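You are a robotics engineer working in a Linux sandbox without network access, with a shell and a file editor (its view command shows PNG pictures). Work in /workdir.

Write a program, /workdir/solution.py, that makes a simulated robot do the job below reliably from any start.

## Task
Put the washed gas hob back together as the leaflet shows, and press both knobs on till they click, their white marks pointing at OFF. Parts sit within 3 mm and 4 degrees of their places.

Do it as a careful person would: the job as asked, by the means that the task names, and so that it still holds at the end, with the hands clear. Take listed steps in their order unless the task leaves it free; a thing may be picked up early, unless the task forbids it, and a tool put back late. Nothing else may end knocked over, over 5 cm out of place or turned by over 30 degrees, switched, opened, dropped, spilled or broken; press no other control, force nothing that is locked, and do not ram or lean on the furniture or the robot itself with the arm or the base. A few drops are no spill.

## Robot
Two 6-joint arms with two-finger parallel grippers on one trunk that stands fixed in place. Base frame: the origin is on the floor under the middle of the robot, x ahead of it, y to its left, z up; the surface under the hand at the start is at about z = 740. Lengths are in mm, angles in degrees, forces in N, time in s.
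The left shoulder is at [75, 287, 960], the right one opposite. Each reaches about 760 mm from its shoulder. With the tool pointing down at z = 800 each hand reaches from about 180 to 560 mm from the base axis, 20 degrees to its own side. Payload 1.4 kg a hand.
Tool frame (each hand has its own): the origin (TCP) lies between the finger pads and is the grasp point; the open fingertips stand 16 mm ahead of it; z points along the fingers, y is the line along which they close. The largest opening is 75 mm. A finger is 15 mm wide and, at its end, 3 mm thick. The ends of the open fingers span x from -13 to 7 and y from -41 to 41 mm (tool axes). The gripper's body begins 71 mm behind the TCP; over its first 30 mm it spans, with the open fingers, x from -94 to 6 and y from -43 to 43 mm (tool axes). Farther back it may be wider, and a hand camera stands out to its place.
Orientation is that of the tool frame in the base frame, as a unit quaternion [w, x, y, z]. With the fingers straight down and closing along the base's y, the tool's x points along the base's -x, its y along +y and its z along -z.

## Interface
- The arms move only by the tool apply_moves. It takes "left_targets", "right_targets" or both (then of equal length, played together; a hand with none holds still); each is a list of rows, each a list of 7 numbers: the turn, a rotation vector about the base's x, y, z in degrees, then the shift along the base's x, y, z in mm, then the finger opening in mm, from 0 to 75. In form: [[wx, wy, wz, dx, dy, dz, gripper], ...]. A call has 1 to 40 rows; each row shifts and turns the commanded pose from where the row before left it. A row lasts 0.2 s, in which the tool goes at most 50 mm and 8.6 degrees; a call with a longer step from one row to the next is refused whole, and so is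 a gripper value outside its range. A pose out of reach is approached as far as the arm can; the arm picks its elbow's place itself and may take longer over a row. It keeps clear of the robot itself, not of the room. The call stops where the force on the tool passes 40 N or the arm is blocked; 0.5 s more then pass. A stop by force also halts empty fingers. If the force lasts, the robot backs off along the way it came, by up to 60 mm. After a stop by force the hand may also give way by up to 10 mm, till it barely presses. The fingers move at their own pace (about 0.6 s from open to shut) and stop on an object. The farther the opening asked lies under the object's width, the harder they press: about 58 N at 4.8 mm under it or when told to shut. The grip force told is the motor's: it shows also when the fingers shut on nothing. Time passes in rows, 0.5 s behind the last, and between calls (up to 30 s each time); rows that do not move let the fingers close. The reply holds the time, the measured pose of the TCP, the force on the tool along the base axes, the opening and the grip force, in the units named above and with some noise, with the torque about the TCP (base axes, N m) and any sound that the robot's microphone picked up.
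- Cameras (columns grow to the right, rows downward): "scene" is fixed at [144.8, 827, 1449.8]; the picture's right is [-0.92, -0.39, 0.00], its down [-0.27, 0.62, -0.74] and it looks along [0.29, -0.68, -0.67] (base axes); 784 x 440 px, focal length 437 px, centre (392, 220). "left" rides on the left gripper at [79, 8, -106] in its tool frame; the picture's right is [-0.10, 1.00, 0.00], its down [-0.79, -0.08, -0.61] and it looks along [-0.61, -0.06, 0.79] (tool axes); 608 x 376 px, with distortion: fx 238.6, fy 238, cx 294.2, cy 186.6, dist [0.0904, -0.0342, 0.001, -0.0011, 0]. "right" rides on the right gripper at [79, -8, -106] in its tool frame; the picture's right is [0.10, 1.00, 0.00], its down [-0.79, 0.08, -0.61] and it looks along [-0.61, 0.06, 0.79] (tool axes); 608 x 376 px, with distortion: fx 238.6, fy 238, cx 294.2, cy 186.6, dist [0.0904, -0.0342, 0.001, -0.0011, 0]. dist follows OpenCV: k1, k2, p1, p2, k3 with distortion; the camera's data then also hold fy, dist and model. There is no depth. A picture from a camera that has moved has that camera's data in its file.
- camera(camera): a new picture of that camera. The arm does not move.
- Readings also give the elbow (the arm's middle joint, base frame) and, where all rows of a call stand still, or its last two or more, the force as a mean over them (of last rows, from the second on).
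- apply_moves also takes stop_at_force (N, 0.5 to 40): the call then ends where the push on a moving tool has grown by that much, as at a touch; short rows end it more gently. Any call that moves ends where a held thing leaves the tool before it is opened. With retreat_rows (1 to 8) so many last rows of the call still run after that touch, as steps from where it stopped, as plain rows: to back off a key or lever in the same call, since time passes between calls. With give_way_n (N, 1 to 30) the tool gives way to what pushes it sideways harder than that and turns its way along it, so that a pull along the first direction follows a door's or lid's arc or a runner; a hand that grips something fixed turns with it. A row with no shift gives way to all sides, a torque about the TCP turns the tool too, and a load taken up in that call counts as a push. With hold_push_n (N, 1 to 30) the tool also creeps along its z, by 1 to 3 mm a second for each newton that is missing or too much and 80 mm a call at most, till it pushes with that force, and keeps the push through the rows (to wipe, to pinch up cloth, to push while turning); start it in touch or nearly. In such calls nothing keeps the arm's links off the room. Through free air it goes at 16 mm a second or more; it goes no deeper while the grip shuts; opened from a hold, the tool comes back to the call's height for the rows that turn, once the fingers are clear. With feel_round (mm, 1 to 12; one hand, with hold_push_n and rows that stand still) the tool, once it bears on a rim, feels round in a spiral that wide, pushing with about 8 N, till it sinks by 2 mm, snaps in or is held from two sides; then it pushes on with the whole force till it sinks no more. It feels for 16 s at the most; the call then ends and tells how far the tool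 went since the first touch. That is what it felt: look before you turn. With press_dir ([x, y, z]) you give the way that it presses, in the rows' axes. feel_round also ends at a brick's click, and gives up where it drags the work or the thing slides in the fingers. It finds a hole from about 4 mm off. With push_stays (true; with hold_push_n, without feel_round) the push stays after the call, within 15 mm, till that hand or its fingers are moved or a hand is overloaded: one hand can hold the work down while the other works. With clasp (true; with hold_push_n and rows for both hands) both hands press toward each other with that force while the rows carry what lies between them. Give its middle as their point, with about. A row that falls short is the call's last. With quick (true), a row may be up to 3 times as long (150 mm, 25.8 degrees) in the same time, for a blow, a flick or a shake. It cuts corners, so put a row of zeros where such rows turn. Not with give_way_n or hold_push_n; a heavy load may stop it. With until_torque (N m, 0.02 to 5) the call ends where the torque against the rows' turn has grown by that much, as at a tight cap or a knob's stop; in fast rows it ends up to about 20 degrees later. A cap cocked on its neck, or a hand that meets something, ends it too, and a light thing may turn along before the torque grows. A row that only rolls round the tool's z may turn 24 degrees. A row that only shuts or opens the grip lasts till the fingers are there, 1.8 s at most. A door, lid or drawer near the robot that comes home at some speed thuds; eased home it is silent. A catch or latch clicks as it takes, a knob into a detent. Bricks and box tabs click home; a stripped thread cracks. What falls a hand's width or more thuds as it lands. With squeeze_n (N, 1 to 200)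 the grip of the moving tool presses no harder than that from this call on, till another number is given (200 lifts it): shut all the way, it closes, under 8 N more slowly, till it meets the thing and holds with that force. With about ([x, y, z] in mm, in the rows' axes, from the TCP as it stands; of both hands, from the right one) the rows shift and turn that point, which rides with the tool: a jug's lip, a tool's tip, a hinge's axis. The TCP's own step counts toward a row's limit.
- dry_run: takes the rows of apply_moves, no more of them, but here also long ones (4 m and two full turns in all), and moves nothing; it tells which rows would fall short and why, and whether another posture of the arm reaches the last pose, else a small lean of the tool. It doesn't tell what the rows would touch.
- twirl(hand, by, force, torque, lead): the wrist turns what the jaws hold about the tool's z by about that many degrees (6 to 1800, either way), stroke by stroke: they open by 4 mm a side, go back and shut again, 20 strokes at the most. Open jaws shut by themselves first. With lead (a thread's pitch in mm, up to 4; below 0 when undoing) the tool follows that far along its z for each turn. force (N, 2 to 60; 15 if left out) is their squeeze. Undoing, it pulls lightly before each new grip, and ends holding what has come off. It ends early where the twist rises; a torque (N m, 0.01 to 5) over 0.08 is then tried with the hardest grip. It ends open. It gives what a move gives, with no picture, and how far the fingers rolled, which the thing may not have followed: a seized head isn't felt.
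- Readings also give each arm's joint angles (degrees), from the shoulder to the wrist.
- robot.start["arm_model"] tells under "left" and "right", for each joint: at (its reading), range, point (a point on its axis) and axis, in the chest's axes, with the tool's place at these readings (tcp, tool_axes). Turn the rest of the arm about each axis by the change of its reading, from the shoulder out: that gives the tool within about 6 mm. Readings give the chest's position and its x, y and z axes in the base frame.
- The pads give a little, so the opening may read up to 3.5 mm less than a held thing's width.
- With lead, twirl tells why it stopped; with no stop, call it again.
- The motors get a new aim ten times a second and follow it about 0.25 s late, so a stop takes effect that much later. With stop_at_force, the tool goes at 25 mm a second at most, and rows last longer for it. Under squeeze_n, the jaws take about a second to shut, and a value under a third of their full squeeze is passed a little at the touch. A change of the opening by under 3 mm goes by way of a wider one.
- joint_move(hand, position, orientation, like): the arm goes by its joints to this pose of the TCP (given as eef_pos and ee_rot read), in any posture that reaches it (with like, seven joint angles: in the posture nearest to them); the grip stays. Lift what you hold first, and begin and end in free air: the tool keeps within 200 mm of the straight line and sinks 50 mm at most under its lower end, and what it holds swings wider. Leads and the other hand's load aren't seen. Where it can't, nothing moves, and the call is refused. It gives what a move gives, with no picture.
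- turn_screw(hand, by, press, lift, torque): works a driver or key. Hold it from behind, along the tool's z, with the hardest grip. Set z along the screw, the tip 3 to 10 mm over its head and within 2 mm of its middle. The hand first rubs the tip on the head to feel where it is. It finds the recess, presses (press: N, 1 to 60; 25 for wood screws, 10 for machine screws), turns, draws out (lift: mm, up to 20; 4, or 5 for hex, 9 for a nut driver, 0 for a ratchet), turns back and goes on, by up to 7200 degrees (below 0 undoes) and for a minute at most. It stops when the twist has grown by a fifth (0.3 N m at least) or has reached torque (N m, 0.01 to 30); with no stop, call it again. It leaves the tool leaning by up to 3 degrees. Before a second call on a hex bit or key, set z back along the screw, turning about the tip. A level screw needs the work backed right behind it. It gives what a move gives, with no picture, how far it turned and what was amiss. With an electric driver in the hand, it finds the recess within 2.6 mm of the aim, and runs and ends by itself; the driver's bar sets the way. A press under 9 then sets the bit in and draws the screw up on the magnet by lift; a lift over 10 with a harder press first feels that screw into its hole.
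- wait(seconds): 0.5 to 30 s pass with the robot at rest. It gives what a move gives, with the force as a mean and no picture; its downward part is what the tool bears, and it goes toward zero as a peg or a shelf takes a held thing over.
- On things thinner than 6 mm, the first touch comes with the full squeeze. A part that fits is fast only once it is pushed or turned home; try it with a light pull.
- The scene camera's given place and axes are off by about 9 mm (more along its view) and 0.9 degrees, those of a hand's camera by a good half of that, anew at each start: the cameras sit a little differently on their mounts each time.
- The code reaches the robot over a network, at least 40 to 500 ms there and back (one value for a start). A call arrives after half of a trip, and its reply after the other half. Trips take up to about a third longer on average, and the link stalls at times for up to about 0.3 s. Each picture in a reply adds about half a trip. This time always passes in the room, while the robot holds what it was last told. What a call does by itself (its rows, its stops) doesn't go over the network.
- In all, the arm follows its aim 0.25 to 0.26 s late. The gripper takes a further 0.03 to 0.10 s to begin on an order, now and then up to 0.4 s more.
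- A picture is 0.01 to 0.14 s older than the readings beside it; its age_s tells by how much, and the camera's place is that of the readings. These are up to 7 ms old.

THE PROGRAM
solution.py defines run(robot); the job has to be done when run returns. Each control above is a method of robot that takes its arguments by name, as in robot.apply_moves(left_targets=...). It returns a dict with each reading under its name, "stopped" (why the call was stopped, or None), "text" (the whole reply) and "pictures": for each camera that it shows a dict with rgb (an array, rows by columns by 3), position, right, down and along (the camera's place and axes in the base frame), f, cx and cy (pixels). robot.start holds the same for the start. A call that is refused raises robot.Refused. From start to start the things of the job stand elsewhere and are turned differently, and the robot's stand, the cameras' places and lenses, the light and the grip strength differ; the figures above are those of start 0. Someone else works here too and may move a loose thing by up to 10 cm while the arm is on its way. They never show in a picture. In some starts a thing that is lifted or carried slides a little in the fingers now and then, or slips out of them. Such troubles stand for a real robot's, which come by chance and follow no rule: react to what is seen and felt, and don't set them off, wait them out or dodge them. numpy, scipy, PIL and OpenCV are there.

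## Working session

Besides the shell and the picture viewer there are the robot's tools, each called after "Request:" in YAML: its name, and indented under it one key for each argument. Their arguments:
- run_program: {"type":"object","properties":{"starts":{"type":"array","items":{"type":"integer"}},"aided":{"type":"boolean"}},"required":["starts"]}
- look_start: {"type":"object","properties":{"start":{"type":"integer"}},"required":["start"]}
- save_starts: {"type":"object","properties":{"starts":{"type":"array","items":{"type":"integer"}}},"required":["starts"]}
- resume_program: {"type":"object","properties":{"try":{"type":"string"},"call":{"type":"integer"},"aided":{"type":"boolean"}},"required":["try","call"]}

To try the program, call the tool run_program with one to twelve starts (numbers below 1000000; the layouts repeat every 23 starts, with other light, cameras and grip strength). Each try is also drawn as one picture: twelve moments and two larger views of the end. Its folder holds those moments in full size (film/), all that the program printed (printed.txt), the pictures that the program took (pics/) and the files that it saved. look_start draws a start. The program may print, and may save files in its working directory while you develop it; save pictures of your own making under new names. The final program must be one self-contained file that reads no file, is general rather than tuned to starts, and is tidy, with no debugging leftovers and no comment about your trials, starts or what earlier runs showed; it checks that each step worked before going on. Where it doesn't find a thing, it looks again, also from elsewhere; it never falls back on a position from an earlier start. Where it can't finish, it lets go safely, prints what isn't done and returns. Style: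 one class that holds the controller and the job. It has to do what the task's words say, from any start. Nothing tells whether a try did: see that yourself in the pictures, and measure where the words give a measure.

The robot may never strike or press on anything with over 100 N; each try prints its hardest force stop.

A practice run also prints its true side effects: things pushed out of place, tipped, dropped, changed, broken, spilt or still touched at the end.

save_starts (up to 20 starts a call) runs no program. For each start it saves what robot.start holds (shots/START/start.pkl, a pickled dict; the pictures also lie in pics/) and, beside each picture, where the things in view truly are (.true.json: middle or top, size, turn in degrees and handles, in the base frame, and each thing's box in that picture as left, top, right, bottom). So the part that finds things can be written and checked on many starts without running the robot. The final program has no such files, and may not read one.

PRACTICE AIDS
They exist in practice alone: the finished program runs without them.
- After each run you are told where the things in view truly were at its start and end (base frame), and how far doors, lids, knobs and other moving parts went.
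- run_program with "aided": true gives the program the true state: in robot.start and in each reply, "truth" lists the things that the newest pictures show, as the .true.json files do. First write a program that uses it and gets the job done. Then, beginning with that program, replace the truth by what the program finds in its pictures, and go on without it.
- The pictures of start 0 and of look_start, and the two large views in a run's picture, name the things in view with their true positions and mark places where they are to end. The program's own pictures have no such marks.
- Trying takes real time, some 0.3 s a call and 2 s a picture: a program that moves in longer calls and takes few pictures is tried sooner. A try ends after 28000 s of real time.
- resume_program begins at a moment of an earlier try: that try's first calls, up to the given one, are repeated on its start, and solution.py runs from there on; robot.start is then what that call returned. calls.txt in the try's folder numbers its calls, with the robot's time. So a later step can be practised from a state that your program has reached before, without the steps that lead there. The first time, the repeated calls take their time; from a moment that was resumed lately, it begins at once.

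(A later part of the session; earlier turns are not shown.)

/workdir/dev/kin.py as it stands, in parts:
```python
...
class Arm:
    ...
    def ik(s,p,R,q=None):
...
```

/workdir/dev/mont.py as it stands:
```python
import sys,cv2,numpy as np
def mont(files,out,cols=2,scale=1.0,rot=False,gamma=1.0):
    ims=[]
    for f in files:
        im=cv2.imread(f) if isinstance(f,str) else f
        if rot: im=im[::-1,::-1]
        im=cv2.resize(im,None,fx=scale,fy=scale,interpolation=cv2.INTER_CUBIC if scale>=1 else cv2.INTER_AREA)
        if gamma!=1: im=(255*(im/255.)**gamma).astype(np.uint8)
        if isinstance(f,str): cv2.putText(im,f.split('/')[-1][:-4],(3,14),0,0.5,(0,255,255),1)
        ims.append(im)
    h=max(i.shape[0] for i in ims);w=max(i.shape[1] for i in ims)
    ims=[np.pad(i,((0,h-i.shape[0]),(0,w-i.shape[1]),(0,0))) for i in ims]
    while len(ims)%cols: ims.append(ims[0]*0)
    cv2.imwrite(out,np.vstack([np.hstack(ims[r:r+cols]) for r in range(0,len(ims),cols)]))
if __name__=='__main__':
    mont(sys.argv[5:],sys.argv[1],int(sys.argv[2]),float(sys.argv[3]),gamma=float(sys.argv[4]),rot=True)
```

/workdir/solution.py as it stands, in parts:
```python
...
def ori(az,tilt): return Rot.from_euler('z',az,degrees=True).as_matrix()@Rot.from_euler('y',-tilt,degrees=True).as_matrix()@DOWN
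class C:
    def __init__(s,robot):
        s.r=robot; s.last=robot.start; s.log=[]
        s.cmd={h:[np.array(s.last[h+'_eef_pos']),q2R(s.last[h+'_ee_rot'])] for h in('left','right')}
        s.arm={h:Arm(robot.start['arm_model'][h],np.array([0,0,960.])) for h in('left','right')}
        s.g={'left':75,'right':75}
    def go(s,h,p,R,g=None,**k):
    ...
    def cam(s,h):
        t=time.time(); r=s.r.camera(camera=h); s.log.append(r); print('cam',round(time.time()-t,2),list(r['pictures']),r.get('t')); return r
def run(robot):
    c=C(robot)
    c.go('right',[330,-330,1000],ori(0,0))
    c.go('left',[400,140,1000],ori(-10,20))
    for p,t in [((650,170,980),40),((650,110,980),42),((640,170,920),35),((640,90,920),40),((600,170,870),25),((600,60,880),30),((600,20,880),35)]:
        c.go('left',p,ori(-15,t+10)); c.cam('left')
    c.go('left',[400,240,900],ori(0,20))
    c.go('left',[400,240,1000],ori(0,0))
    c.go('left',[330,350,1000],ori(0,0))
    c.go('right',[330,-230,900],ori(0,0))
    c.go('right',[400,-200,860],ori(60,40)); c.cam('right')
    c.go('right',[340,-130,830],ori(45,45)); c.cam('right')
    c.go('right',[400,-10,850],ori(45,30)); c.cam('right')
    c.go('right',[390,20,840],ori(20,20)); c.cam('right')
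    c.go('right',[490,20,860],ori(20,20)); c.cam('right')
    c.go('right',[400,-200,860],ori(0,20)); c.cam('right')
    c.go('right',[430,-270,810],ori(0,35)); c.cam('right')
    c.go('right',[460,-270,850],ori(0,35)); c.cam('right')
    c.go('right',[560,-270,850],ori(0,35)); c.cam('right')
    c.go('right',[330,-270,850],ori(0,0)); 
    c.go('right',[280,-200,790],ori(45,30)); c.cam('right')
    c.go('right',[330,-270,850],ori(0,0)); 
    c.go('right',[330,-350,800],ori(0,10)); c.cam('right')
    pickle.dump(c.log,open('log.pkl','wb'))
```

View /tmp/a.png

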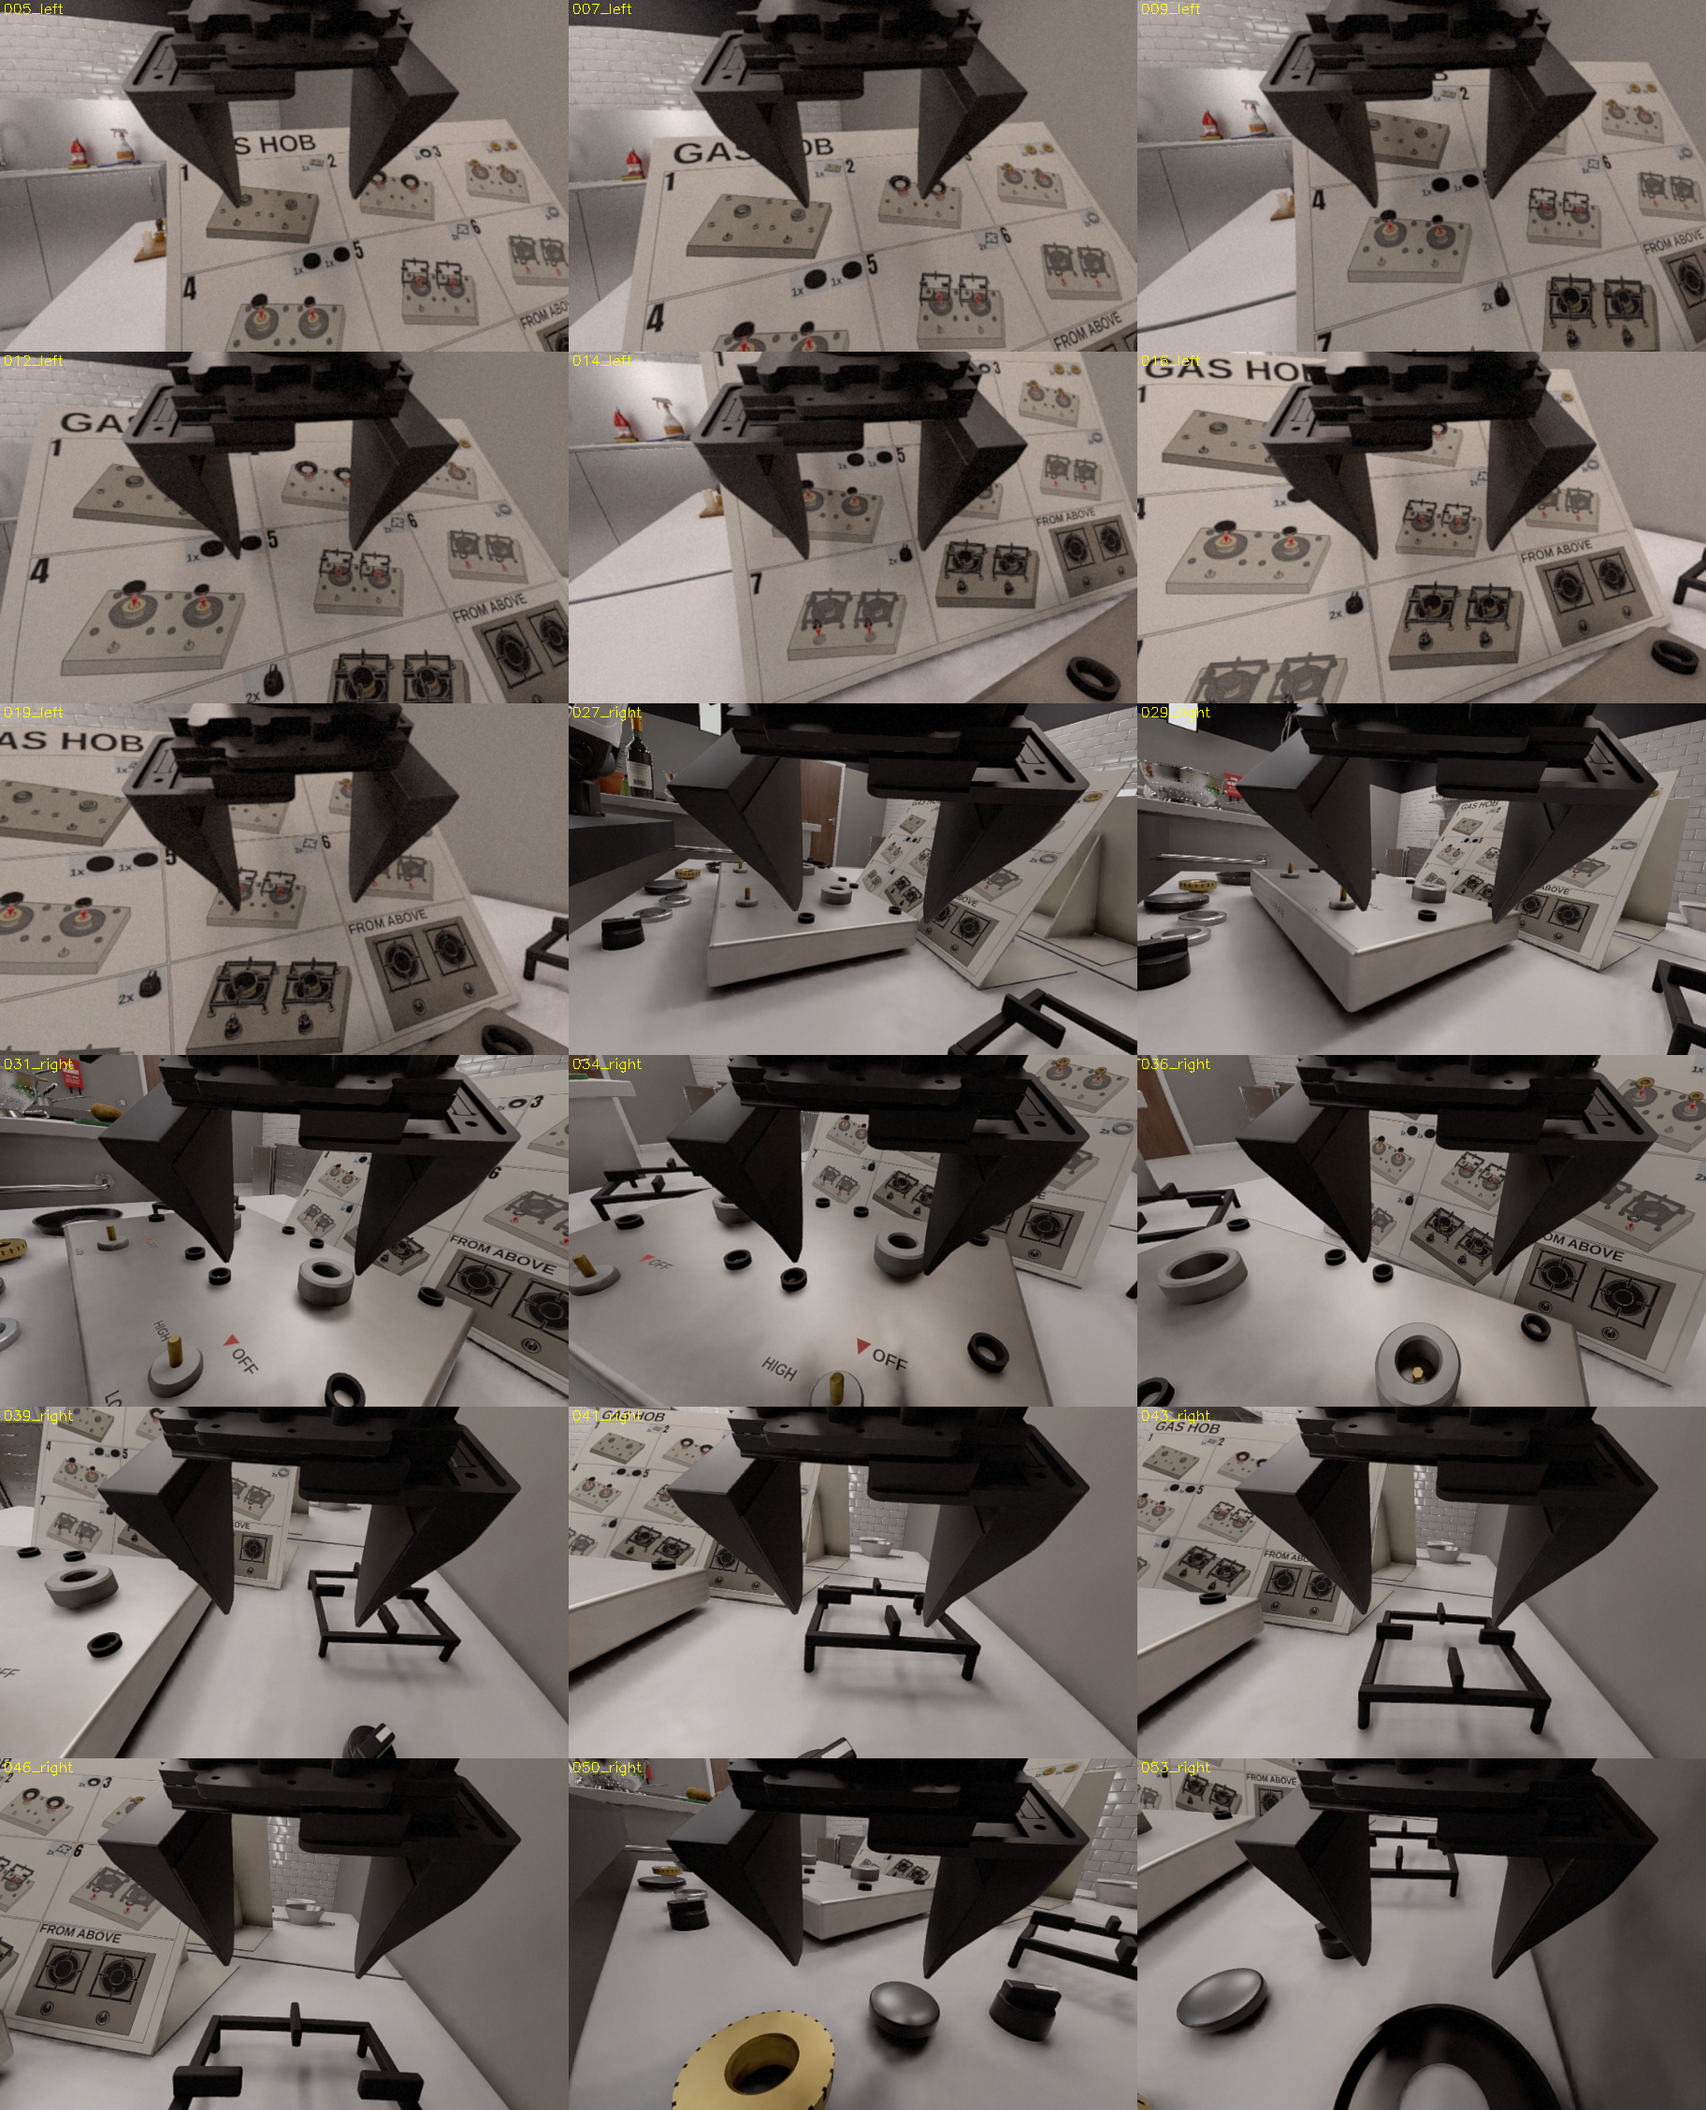

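```bash
cd /workdir
cat > /tmp/t.py <<'E'
import cv2,numpy as np
im=cv2.imread('shots/23/pics/000_scene.png')
src=(np.array([[1257,222],[1665,377],[1570,635],[1146,471]],float)-[1067,0]+.5)/(800/360)-.5+[260,0]
dst=np.array([[-190,122.5],[190,122.5],[190,-122.5],[-190,-122.5]])
H=cv2.getPerspectiveTransform(src.astype('f4'),dst.astype('f4'))
pts=np.array([[1279,250],[1421,304],[1480,327],[1627,382],[1218,386],[1364,442],[1424,466],[1573,524],[1322,340],[1528,418],[1265,473],[1474,557],[1280,442]],float)
pts=(pts-[1067,0]+.5)/(800/360)-.5+[260,0]
print(cv2.perspectiveTransform(pts[None],H)[0].round(1))
def crop(f,x,y,w,h,k):
    im=cv2.imread(f)[::-1,::-1]; c=im[y:y+h,x:x+w]; c=(255*(c/255.)**.55).astype('u1'); return cv2.resize(c,None,fx=k,fy=k,interpolation=cv2.INTER_CUBIC)
d='runs/005_start17/pics/'
A=[crop(d+'031_right.png',140,280,100,90,4),crop(d+'031_right.png',300,200,100,90,4),crop(d+'034_right.png',240,286,100,90,4),crop(d+'036_right.png',250,286,100,90,4)]
B=[crop(d+'050_right.png',310,225,100,90,4),crop(d+'050_right.png',440,225,100,90,4),crop(d+'029_right.png',0,180,100,90,4),crop('runs/004_start17/pics/040_right.png',250,225,100,90,4)]
C=[crop(d+'043_right.png',225,196,200,180,2),crop(d+'041_right.png',245,150,200,180,2),crop(d+'027_right.png',20,170,100,90,4),crop(d+'027_right.png',150,160,100,90,4)]
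cv2.imwrite('/tmp/a.png',np.vstack([np.hstack(A),np.hstack(B),np.hstack(C)]))
E
python3 /tmp/t.py
```

```text
[[-162.4  105.3]
 [ -29.8  105.4]
 [  25.2  104.9]
 [ 160.8  105.7]
 [-163.3  -30.2]
 [ -29.8  -30.1]
 [  25.   -30.9]
 [ 160.1  -31.6]
 [ -96.9   42. ]
 [  92.4   42.6]
 [ -97.1  -86.9]
 [  92.3  -89.6]
 [ -95.7  -56.8]]
```

View /tmp/a.png

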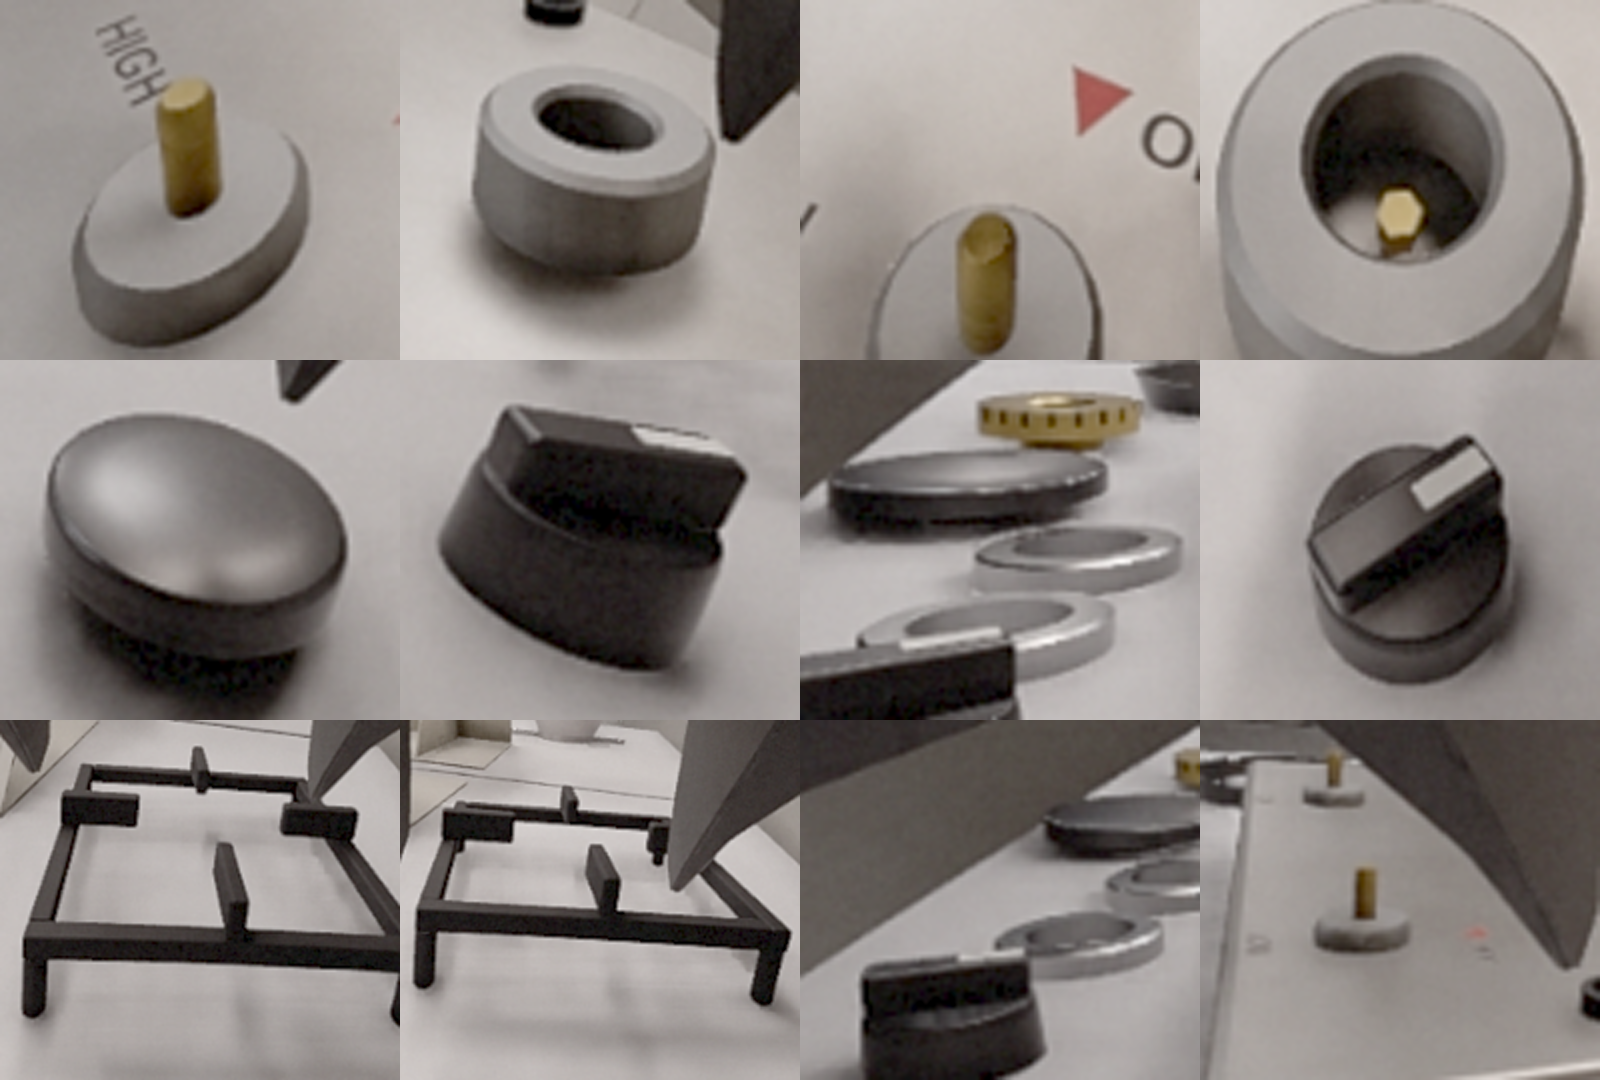

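```bash
cd /workdir; cat > dev/geo.py <<'E'
from types import SimpleNamespace

import cv2
import numpy as np
from scipy.spatial import ConvexHull
from scipy.spatial.transform import Rotation

# ---------------------------------------------------------------- poses (4 x 4 matrices, mm)


def unit(v):
    return v / np.maximum(np.linalg.norm(v, axis=-1, keepdims=True), 1e-12)


def rot(vector):
    """Rotation matrix of a rotation vector in radians."""
    return cv2.Rodrigues(np.asarray(vector, float))[0]


def rotvec(matrix):
    return Rotation.from_matrix(matrix).as_rotvec()


def pose(at=(0, 0, 0), turn=None, yaw=0.0):
    out = np.eye(4)
    out[:3, :3] = rot([0, 0, np.radians(yaw)]) if turn is None else turn
    out[:3, 3] = at
    return out


def inv(p):
    return pose(-p[:3, :3].T @ p[:3, 3], p[:3, :3].T)


def apply(p, points):
    return np.asarray(points, float) @ p[:3, :3].T + p[:3, 3]


def nudged(p, step):
    """The pose shifted by step[:3] and turned by step[3:], both in its own axes."""
    return p @ pose(step[:3], rot(step[3:6]))


def offset(a, b):
    """The step that nudges pose a to pose b."""
    d = inv(a) @ b
    return np.r_[d[:3, 3], rotvec(d[:3, :3])]


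def yaw_of(p):
    return np.degrees(np.arctan2(p[1, 0] - p[0, 1], p[0, 0] + p[1, 1]))


def lean_of(p):
    return np.degrees(np.arccos(np.clip(p[2, 2], -1, 1)))


def wrap(angle, period=360.0):
    return (angle + period / 2) % period - period / 2


def spread(mm, degrees):
    """Information matrix of a pose with these standard deviations along and about its axes."""
    return np.diag(1 / np.r_[np.ones(3) * mm, np.radians(np.ones(3) * degrees)] ** 2)


# ---------------------------------------------------------------- solid models

BLACK, BRASS, METAL, PLATE, WHITE, HAND, NOTHING = range(7)
SHADE = np.array([0, 1, 2, 2, 3, 0, 2])      # the surfaces ranked by brightness


def lathe(tone, profile, at=(0, 0), faint=()):
    """A turned body. The (r, z) profile runs counter-clockwise; faint corners show no edge."""
    return SimpleNamespace(tone=tone, profile=np.array(profile, float), at=np.array(at, float), faint=faint)


def hull(tone, corners, pitch=3.0):
    """A convex body around these corners."""
    return SimpleNamespace(tone=tone, corners=np.array(corners, float), pitch=pitch)


def box(tone, xs, ys, zs, yaw=0.0, pitch=3.0):
    return hull(tone, apply(pose(yaw=yaw), [(x, y, z) for x in xs for y in ys for z in zs]), pitch)


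def solid(*bodies):
    """Joins bodies to a model: faces to cast rays on, and points with tangents along its edges."""
    cones, planes, points, tangents = [], [], [], []
    for body in bodies:
        if hasattr(body, "profile"):
            for i, (r, z) in enumerate(body.profile):
                if r > 0 and i not in body.faint:
                    a = np.linspace(0, 2 * np.pi, int(16 + 1.5 * r + .01), endpoint=False) + .1
                    points.append(np.c_[body.at[0] + r * np.cos(a), body.at[1] + r * np.sin(a), z + 0 * a])
                    tangents.append(np.c_[-np.sin(a), np.cos(a), 0 * a])
            cones += [[*body.at, *a, *b, body.tone] for a, b in zip(body.profile, body.profile[1:])]
            continue
        shell = ConvexHull(body.corners)
        planes.append((np.unique(shell.equations.round(6), axis=0), body.tone))
        edges = {tuple(sorted(set(shell.simplices[i]) & set(shell.simplices[j])))
                 for i, near in enumerate(shell.neighbors) for j in near
                 if shell.equations[i, :3] @ shell.equations[j, :3] < .999}
        for a, b in (body.corners[list(e)] for e in sorted(edges)):
            count = int(np.linalg.norm(b - a) / body.pitch + .51)
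            points.append(a + (b - a) * (np.arange(count)[:, None] + .5) / max(count, 1))
            tangents.append(np.tile(unit(b - a), (count, 1)))
    points = np.vstack(points)
    centre = (points.min(0) + points.max(0)) / 2
    return SimpleNamespace(cones=np.array(cones).reshape(-1, 7), planes=planes, points=points, centre=centre,
                           tangents=np.vstack(tangents), radius=np.linalg.norm(points - centre, axis=1).max() + 3)


def edges_of(model, eye):
    """Points and tangents of the model's edges and of its outlines as seen from eye."""
    points, tangents = [model.points], [model.tangents]
    for x, y, r0, z0, r1, z1, _ in model.cones[model.cones[:, 5] - model.cones[:, 3] > 2.2]:
        cosine = (r0 + (r1 - r0) * (eye[2] - z0) / (z1 - z0)) / np.hypot(eye[0] - x, eye[1] - y)
        if abs(cosine) < 1:
            count = int((z1 - z0) / 1.5 + .01)
            share = (np.arange(count)[:, None] + .5) / count
            for a in np.arctan2(eye[1] - y, eye[0] - x) + np.arccos(cosine) * np.array([-1, 1]):
                low = np.array([x + r0 * np.cos(a), y + r0 * np.sin(a), z0])
                high = np.array([x + r1 * np.cos(a), y + r1 * np.sin(a), z1])
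                points.append(low + share * (high - low))
                tangents.append(np.tile(unit(high - low), (count, 1)))
    return np.vstack(points), np.vstack(tangents)


def cast(model, eye, rays):
    """For each ray from eye: how many ray lengths away it meets the model, and the tone there."""
    depth, tone = np.full(len(rays), np.inf), np.full(len(rays), NOTHING)
    near = np.linalg.norm(np.cross(unit(rays), model.centre - eye), axis=1) < model.radius
    if not near.any():
        return depth, tone
    rays, hits, tones = rays[near], [], []
    with np.errstate(divide="ignore", invalid="ignore"):
        if len(model.cones):
            x, y, r0, z0, r1, z1, cone_tones = model.cones.T
            dx, dy, dz = rays.T[:, :, None]
            ex, ey, ez = eye[0] - x, eye[1] - y, eye[2] - z0
            flat = z1 == z0
            slope = (r1 - r0) / np.where(flat, 1, z1 - z0)
            r = r0 + slope * ez
            a, b = dx * dx + dy * dy - (slope * dz) ** 2, dx * ex + dy * ey - slope * dz * r
            root = np.sqrt(b * b - a * (ex * ex + ey * ey - r * r))
            t = np.where(flat, -ez / dz, (-b - np.sign(z1 - z0) * root) / a)
            share = np.where(flat, (np.hypot(ex + t * dx, ey + t * dy) - r0) / (r1 - r0), (ez + t * dz) / (z1 - z0))
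            hits.append(np.where((t > 0) & (share >= 0) & (share <= 1), t, np.inf))
            tones += list(cone_tones)
        for planes, plane_tone in model.planes:
            rate = rays @ planes[:, :3].T
            t = -(planes[:, :3] @ eye + planes[:, 3]) / rate
            enter, leave = np.where(rate < 0, t, -np.inf).max(1), np.where(rate >= 0, t, np.inf).min(1)
            hits.append(np.where((enter < leave) & (enter > 0), enter, np.inf)[:, None])
            tones.append(plane_tone)
    hits = np.hstack(hits)
    depth[near] = hits.min(1)
    tone[near] = np.where(np.isfinite(depth[near]), np.array(tones, int)[hits.argmin(1)], NOTHING)
    return depth, tone


def cast_all(things, xy):
    """Depth and tone at these image-plane points; things are (model, pose in the camera) pairs."""
    rays = np.c_[xy, np.ones(len(xy))]
    depth, tone = np.full(len(xy), np.inf), np.full(len(xy), NOTHING)
    for model, place in things:
        d, t = cast(model, inv(place)[:3, 3], rays @ place[:3, :3])
        tone, depth = np.where(d < depth, t, tone), np.minimum(d, depth)
    return depth, tone


# ---------------------------------------------------------------- fitting models to pictures


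def develop(picture):
    """A picture made ready for measuring: grey and blue planes, and the lens."""
    rgb = cv2.GaussianBlur(np.asarray(picture["rgb"], np.float32), (0, 0), .6)
    rgb *= 140 / np.maximum(np.percentile(rgb[:len(rgb) // 2], 75, axis=(0, 1)), 20).astype(np.float32)
    return SimpleNamespace(rgb=rgb, grey=rgb @ np.float32([.3, .5, .2]), blue=rgb[..., 2].copy(),
                           f=np.array([picture["f"], picture.get("fy", picture["f"])]),
                           centre=np.array([picture["cx"], picture["cy"]]), dist=picture.get("dist", np.zeros(5)))


def pixels(view, xy):
    """Pixel places of image-plane points (x / z, y / z)."""
    k1, k2, p1, p2, k3 = view.dist
    x, y = xy[..., 0], xy[..., 1]
    r2 = np.minimum(x * x + y * y, 2.6)
    scale = 1 + r2 * (k1 + r2 * (k2 + r2 * k3))
    bent = np.stack([x * scale + 2 * p1 * x * y + p2 * (r2 + 2 * x * x),
                     y * scale + 2 * p2 * x * y + p1 * (r2 + 2 * y * y)], -1)
    return bent * view.f + view.centre


def in_frame(view, uv, margin=3):
    return ((uv > margin) & (uv < np.array(view.grey.shape[::-1]) - 1 - margin)).all(-1)


def sample(plane, uv):
    return cv2.remap(plane, uv.astype(np.float32), None, cv2.INTER_LINEAR, borderMode=cv2.BORDER_REPLICATE)


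def flatten(place, points, tangents):
    """Image-plane places and normals of edge points, and their depths."""
    p, t = apply(place, points), tangents @ place[:3, :3].T
    xy = p[:, :2] / np.maximum(p[:, 2:], 1)
    along = unit(t[:, :2] - xy * t[:, 2:])
    return xy, np.c_[-along[:, 1], along[:, 0]], p[:, 2]


def visible_edges(view, model, place, others, clearance=3.0):
    """The model's edge points that the camera sees, with the sense of the contrast expected across them."""
    points, tangents = edges_of(model, inv(place)[:3, 3])
    xy, normals, z = flatten(place, points, tangents)
    index = np.flatnonzero((z > 20) & in_frame(view, pixels(view, xy)))
    xy, normals, z = xy[index], normals[index] / view.f[0], z[index]
    sides = np.vstack([xy - .7 * normals, xy + .7 * normals])
    depth, tone = (a.reshape(2, -1) for a in cast_all([(model, place), *others], sides))
    own = cast_all([(model, place)], np.vstack([xy, sides]))[0].reshape(3, -1)
    wide = np.vstack([xy - clearance * normals, xy + clearance * normals])
    cover = cast_all(others, wide)[0].reshape(2, -1)
    sense = np.sign(SHADE[tone[1]] - SHADE[tone[0]])
    keep = (own[0] > z - .8) & (np.abs(own[1:] - z).min(0) < 4 + z / 40) & (cover.min(0) > z - 2)
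    keep &= (depth.max(0) > z - 4) & (SHADE[tone].max(0) > 0)
    index = index[keep]
    return SimpleNamespace(index=index, points=points[index], tangents=tangents[index], sense=sense[keep],
                           brass=((tone == BRASS).any(0) & (SHADE[tone].min(0) > 0))[keep],
                           black=(SHADE[tone].min(0) == 0)[keep])


def edge_profiles(view, edges, place, reach):
    """The contrast in the expected sense along each edge point's normal, at half-pixel steps."""
    xy, normals, _ = flatten(place, edges.points, edges.tangents)
    steps = np.arange(-2 * reach - 2, 2 * reach + 3) / 2
    uv = pixels(view, xy[:, None] + normals[:, None] * steps[:, None] / view.f[0])
    values = np.where(edges.brass[:, None], sample(view.blue, uv), sample(view.grey, uv))
    slope = (values[:, 2:] - values[:, :-2]) * in_frame(view, uv[:, 1:-1], 0)
    return xy, normals, steps[1:-1], np.where(edges.sense[:, None] == 0, np.abs(slope), slope * edges.sense[:, None])


def match_edges(view, edges, place, reach):
    """Where each edge lies in the picture (image plane), its normal, and the weight of that find."""
    xy, normals, steps, slope = edge_profiles(view, edges, place, reach)
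    left, mid, right = slope[:, :-2], slope[:, 1:-1], slope[:, 2:]
    merit = np.where((mid >= left) & (mid > right) & (mid > 2.5), np.sqrt(np.abs(mid)), 0)
    merit *= np.exp(-.5 * (steps[1:-1] / (.7 * reach)) ** 2)
    best = np.arange(len(xy)), merit.argmax(1)
    bend = np.minimum(left[best] - 2 * mid[best] + right[best], -1e-6)
    shift = steps[1:-1][best[1]] + np.clip(.25 * (left[best] - right[best]) / bend, -.5, .5)
    weight = (merit[best] > 0) * np.clip(mid[best] / 14, 0, 1) * np.where(edges.sense == 0, .6, 1)
    return xy + normals * shift[:, None] / view.f[0], normals, weight


def edge_errors(view, place, points, found, normals):
    """Pixel distances from model points to their finds, and their rates with a nudge of the pose."""
    p = apply(place, points)
    xy = p[:, :2] / p[:, 2:]
    rate = np.c_[normals, -(normals * xy).sum(1)] * view.f[0] / p[:, 2:] @ place[:3, :3]
    return ((found - xy) * normals).sum(1) * view.f[0], np.c_[rate, np.cross(points, rate)]


def fit(view, model, place, prior, others=(), reaches=(8, 5, 3, 2, 2), start=None):
    """Fits the model's pose in the camera to the picture's edges, held to `place` by the information `prior`.

    Gives the pose, the information that the picture adds, and the share and count of edge points that agree.
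    """
    now = place if start is None else start
    failed = SimpleNamespace(place=now, info=np.zeros((6, 6)), share=0.0, count=0, seen=0)
    for reach in reaches:
        edges = visible_edges(view, model, now, others)
        if len(edges.points) < 8:
            return failed
        found, normals, weight = match_edges(view, edges, now, reach)
        swell = 0.0     # blur moves every dark-to-light edge a little toward one side
        for scale in np.array([.6, .4, .3, .25]) * reach:
            error, rate = edge_errors(view, now, edges.points, found, normals)
            error, rate = error - swell * edges.sense, np.c_[rate, edges.sense]
            w = weight / (1 + (error / scale) ** 2) ** 2 * .25 / scale ** 2
            info = rate.T @ (rate * w[:, None])
            info[6, 6] += 25
            pull = rate.T @ (w * error) + np.r_[prior @ offset(now, place), -25 * swell]
            step = np.linalg.solve(info + np.pad(prior, (0, 1)), pull)
            now, swell = nudged(now, step), swell + step[6]
    agree = (np.abs(error) < 1) & (weight > .15)
    sure = np.where(edges.sense == 0, .4, 1)
    return SimpleNamespace(place=now, info=info[:6, :6] - np.outer(info[6, :6], info[6, :6]) / info[6, 6],
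                           share=(agree * sure).sum() / sure.sum(), count=agree.sum(), seen=len(agree))
E
cat > dev/util.py <<'E'
import sys,pickle,json,glob,cv2,numpy as np
sys.path.insert(0,'/workdir/dev')
from geo import *
from mont import mont
def campose(p): 
    u,_,vt=np.linalg.svd(np.array([p['right'],p['down'],p['along']]).T); return pose(p['position'],u@vt)
def loadlog(run):
    L=pickle.load(open(f'/workdir/runs/{run}/log.pkl','rb')); out=[]; last=None
    for r in L:
        if 't' in r: last=r
        for h,p in r['pictures'].items():
            if h!='scene':
                out.append(SimpleNamespace(hand=h,pic=p,view=develop(p),cam=campose(p),q=np.radians(np.array(last[h+'_joint angles'])[[0,1,3,4,5,6]]),width=last[h+'_gripper_width'],
                  tool=pose(last[h+'_eef_pos'],Rotation.from_quat(np.roll(last[h+'_ee_rot'],-1)).as_matrix()),truth=r.get('truth'),read=last))
    return out
def draw(view,things,others=(),k=3,crop=True,gamma=.6,allp=False,pad=12):
    im=(255*np.clip(view.rgb/200,0,1)**gamma).astype('u1')[...,::-1].copy()
    im=cv2.resize(im,None,fx=k,fy=k,interpolation=cv2.INTER_CUBIC); U=[]
    for i,(m,p) in enumerate(things):
        oth=list(others)+[t for j,t in enumerate(things) if j!=i]
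        e=visible_edges(view,m,p,oth)
        if not len(e.points): continue
        uv=pixels(view,flatten(p,e.points,e.tangents)[0]); U.append(uv)
        for (u,v),s in zip(uv,e.sense):
            cv2.circle(im,(int((u+.5)*k*8-4),int((v+.5)*k*8-4)),8 if k>2 else 4,(0,255,0) if s else (255,0,255),-1,shift=3)
    if crop and U:
        U=np.vstack(U); a=np.maximum(U.min(0)-pad,0).astype(int)*k; b=(U.max(0)+pad).astype(int)*k; im=im[a[1]:b[1],a[0]:b[0]]
    return im[::-1,::-1].copy()
def fitsize(ims,w,h):
    return [cv2.resize(i,None,fx=min(w/i.shape[1],h/i.shape[0]),fy=min(w/i.shape[1],h/i.shape[0]),interpolation=cv2.INTER_AREA) for i in ims]
def bundle(make,P,free,obs,iters=6,reach=2,verbose=True):
    """obs: list of namespaces view, place, prior, anchor, others. Fits dims P[free] and each pose."""
    for it in range(iters):
        m=make(P); ms=[make({**P,k:P[k]+.003}) for k in free]
        H=np.eye(len(free))*.5; g=np.zeros(len(free)); tot=0;cnt=0
        for o in obs:
            oth=o.others(o) if callable(o.others) else o.others
            f=fit(o.view,m,o.anchor,o.prior,oth,reaches=(reach+1,reach),start=o.place); o.place=f.place; o.share=f.share
            e=visible_edges(o.view,m,o.place,oth)
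            if len(e.points)<8: continue
            found,n,w=match_edges(o.view,e,o.place,reach)
            err,J=edge_errors(o.view,o.place,e.points,found,n); eye=inv(o.place)[:3,3]; N=len(edges_of(m,eye)[0]); D=[]
            for mk in ms:
                pk=edges_of(mk,eye)[0]
                D.append(np.clip((err-edge_errors(o.view,o.place,pk[e.index],found,n)[0])/.003,-20,20) if len(pk)==N else 0*err)
            D=np.array(D).T; w=w/(1+(err/(.35*reach))**2)**2
            J=np.c_[J,e.sense]
            A=J.T@(J*w[:,None])+np.pad(o.prior,(0,1)); A[6,6]+=25; B=J.T@(D*w[:,None]); b=J.T@(w*err)+np.r_[o.prior@offset(o.place,o.anchor),0]
            H+=D.T@(D*w[:,None])-B.T@np.linalg.solve(A,B); g+=D.T@(w*err)-B.T@np.linalg.solve(A,b); tot+=(w*err**2).sum(); cnt+=w.sum()
        d=np.linalg.solve(H,g)
        for k,x in zip(free,d): P[k]+=float(np.clip(1.3*x,-1.5,1.5))
    if verbose: print('rms %.2f'%np.sqrt(tot/cnt),' '.join(f'{k}={P[k]:.2f}({s*.5:.2f})' for k,s in zip(free,np.sqrt(np.diag(np.linalg.inv(H))))),'shares',[round(o.share,2) for o in obs])
    return P
E
cat > /tmp/t.py <<'E'
import sys; sys.path.insert(0,'/workdir/dev')
from util import *
# finger outlines: mean of dark masks over starts
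A=loadlog('004_start17')
ims=[]
for o in [A[11],A[12],A[13],A[14]]:
    im=(255*np.clip(o.view.rgb/110,0,1)**.7).astype('u1')[...,::-1]
    im=cv2.resize(im[140:376,90:510],None,fx=2,fy=2,interpolation=cv2.INTER_CUBIC)
    for u in range(100,510,20):
        cv2.putText(im,str(u),((u-90)*2-10,10),0,.35,(0,255,255)); 
        for v in range(160,376,20): cv2.circle(im,((u-90)*2,(v-140)*2),1,(0,255,255),-1)
    for v in range(160,376,20): cv2.putText(im,str(v),(0,(v-140)*2+3),0,.35,(0,255,255))
    ims.append(im); print(o.hand,o.width,(inv(o.tool)@o.cam)[:3].round(3).tolist())
mont(ims,'/tmp/a.png',2)
E
python3 /tmp/t.py
```

```text
left 75.0 [[-0.099, -0.787, -0.608, 79.835], [0.995, -0.078, -0.061, 7.51], [0.001, -0.611, 0.791, -106.589]]
left 75.0 [[-0.1, -0.788, -0.608, 79.487], [0.995, -0.079, -0.06, 7.542], [-0.001, -0.611, 0.792, -106.585]]
left 0.0 [[-0.098, -0.788, -0.608, 79.497], [0.995, -0.077, -0.061, 7.569], [0.001, -0.611, 0.792, -106.611]]
left 30.0 [[-0.099, -0.788, -0.608, 79.497], [0.995, -0.077, -0.061, 7.569], [0.001, -0.611, 0.792, -106.611]]
```

View /tmp/a.png

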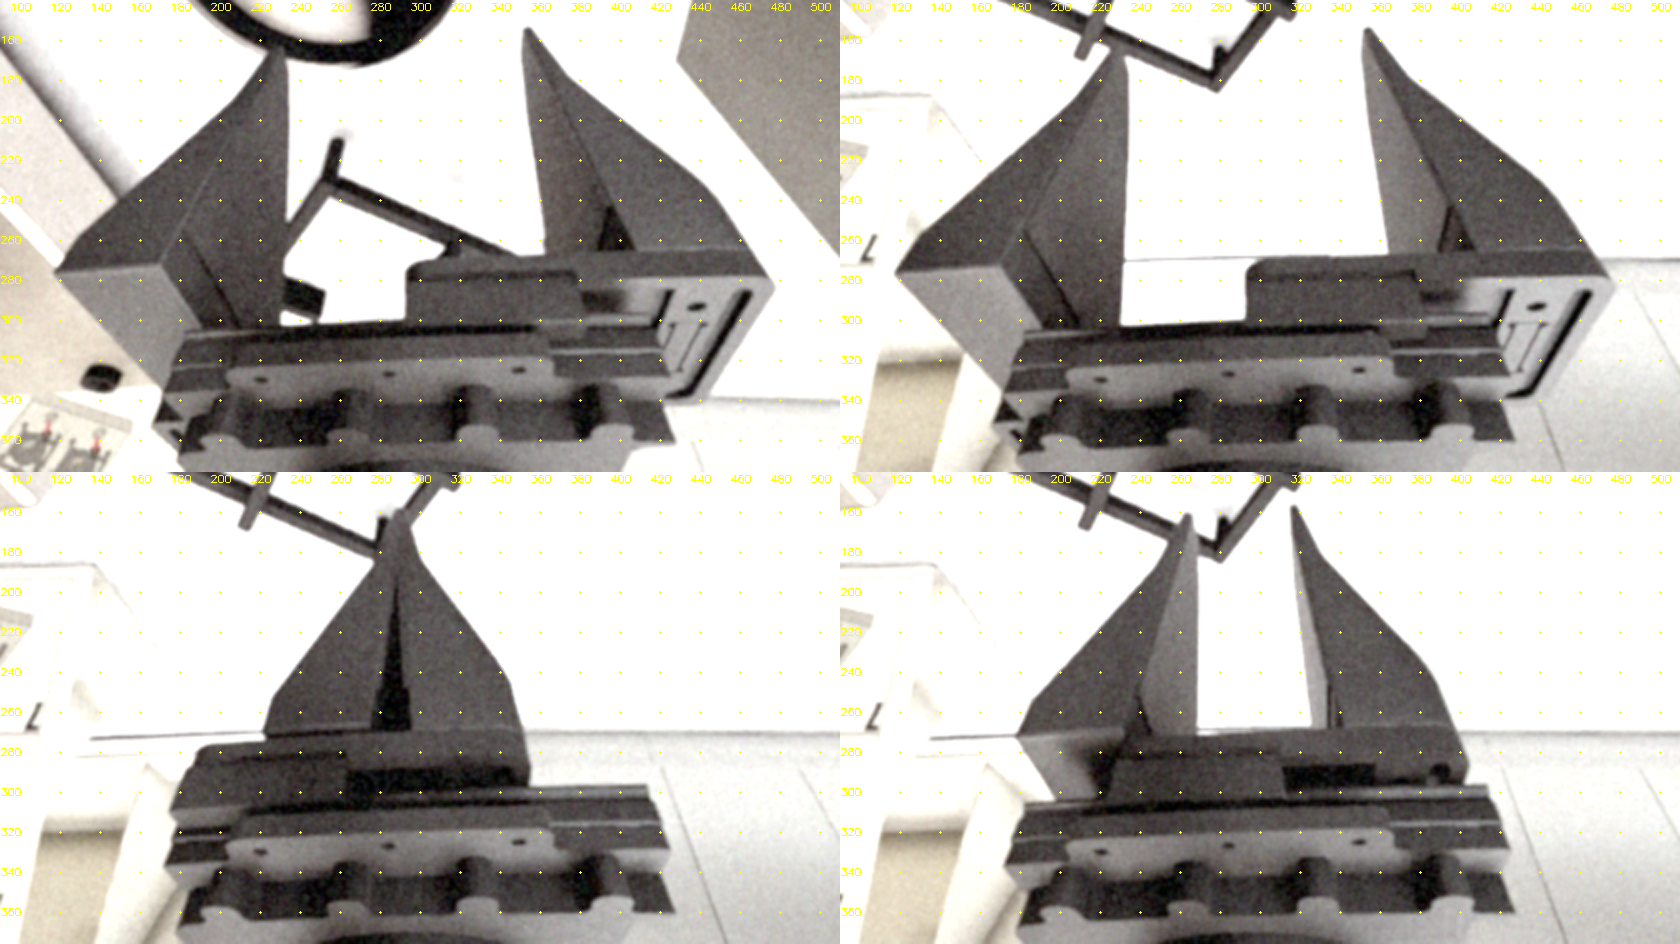

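```bash
cd /workdir; cat > /tmp/t.py <<'E'
import sys; sys.path.insert(0,'/workdir/dev')
from util import *
from scipy.optimize import least_squares
A=loadlog('004_start17'); o=A[12]; M=inv(inv(o.tool)@o.cam)
def pr(p):
    c=apply(M,p); return pixels(o.view,c[:2]/c[2])
for name,s,ob in [('tip+',1,{75:(354,154),30:(317,157),0:(292,158)}),('tip-',-1,{75:(229,165),30:(264,161)}),('k1+',1,{75:(376,179),30:(331,183),0:(302,184)}),('k1-',-1,{75:(205,191),30:(250,188),0:(278,185)}),
  ('k2+',1,{75:(442,232),30:(383,238),0:(345,245)}),('k2-',-1,{75:(128,258),30:(186,252),0:(226,250)}),('b+',1,{75:(467,265),30:(399,268),0:(352,270)}),('b-',-1,{75:(118,276),30:(179,272),0:(221,272)}),
  ('in+',1,{75:(408,265),30:(341,268),0:(295,269)}),('in-',-1,{75:(170,272),30:(232,272),0:(275,271)}),('far+',1,{75:(364,266),30:(326,268)}),('far-',-1,{75:(234,176),30:(269,175)}),('far2-',-1,{75:(232,270),30:(268,268)})]:
    r=least_squares(lambda p:np.concatenate([pr(p+[0,s*w/2,0])-u for w,u in ob.items()]),np.zeros(3)); print(name,r.x.round(1),r.fun.round(1))
E
python3 /tmp/t.py
python3 - <<'E'
s=open('/workdir/solution.py').read()
s=s[:s.index('def run')]+'''def run(robot):
    c=C(robot)
    c.go('right',[330,-260,950],ori(0,0))
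    c.go('left',[330,250,1000],ori(0,0))
    c.go('left',[400,150,950],ori(0,0))
    c.go('right',[370,-60,950],ori(90,20)); c.cam('right')
    c.go('right',[370,0,975],ori(90,20)); c.cam('right')
    c.go('right',[370,40,985],ori(90,10)); c.cam('right')
    c.go('left',[400,150,950],ori(0,0),g=0); c.cam('right')
    c.go('left',[400,150,950],ori(0,0),g=75)
    c.go('right',[370,-200,950],ori(0,0))
    rng=np.random.default_rng(0)
    for h,sg in (('left',1),('right',-1)):
        for i in range(26):
            while True:
                t=rng.uniform(-5,50); az=rng.uniform(-65,30)*sg; p=np.array([rng.uniform(380,620),rng.uniform(0,200)*sg+15,rng.uniform(850,930)])
                if p[0]-420>t*5+60 or p[0]-420<t*5-110: continue
                q,e=c.arm[h].ik(p,ori(az,t))
                if e<.1 and q[2]>.45 and abs(q[3])<1.45: break
            c.go(h,p,ori(az,t)); c.cam(h)
        for g in (50,25,0,75): c.go(h,[330,330*sg,950],ori(0,-10),g=g); c.cam(h)
    pickle.dump(c.log,open('log.pkl','wb'))
'''
open('/workdir/solution.py','w').write(s)
E
```

```text
tip+ [ 3.7 -1.1 20.4] [ 0.1 -0.6 -0.3 -0.3  0.3  0.9]
tip- [ 1.8 -4.3 23.2] [-0.  -0.5  0.   0.5]
k1+ [ 4.4  4.2 -7.7] [-0.  -0.2  0.  -0.6  0.   0.7]
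k1- [  7.4  -7.6 -10.5] [ 0.3  0.1 -0.8 -0.4  0.5  0.3]
k2+ [ -0.1  20.6 -42. ] [ 0.3  3.6 -0.3  0.6 -0.  -4.4]
k2- [  6.8 -26.1 -48. ] [-0.3 -0.4  0.6  0.7 -0.4 -0.4]
b+ [  2.5  20.7 -57. ] [ 0.6  0.4 -1.7 -0.1  1.1 -0.3]
b- [  4.4 -27.  -54.8] [-0.1  1.8  0.6  0.7 -0.5 -2.5]
in+ [  6.1   0.8 -58.2] [ 0.5 -0.5 -1.3 -0.5  0.9  0.9]
in- [  5.2  -6.9 -56.4] [ 0.   3.9  0.7 -1.  -0.6 -2.9]
far+ [-49.8  -1.  -21.2] [ 0.   0.1 -0.  -0.1]
far- [-5.3 -2.1 19.1] [ 0.1  0.9 -0.1 -0.9]
far2- [-49.3  -6.6 -19. ] [ 0.   0.3 -0.  -0.3]
```

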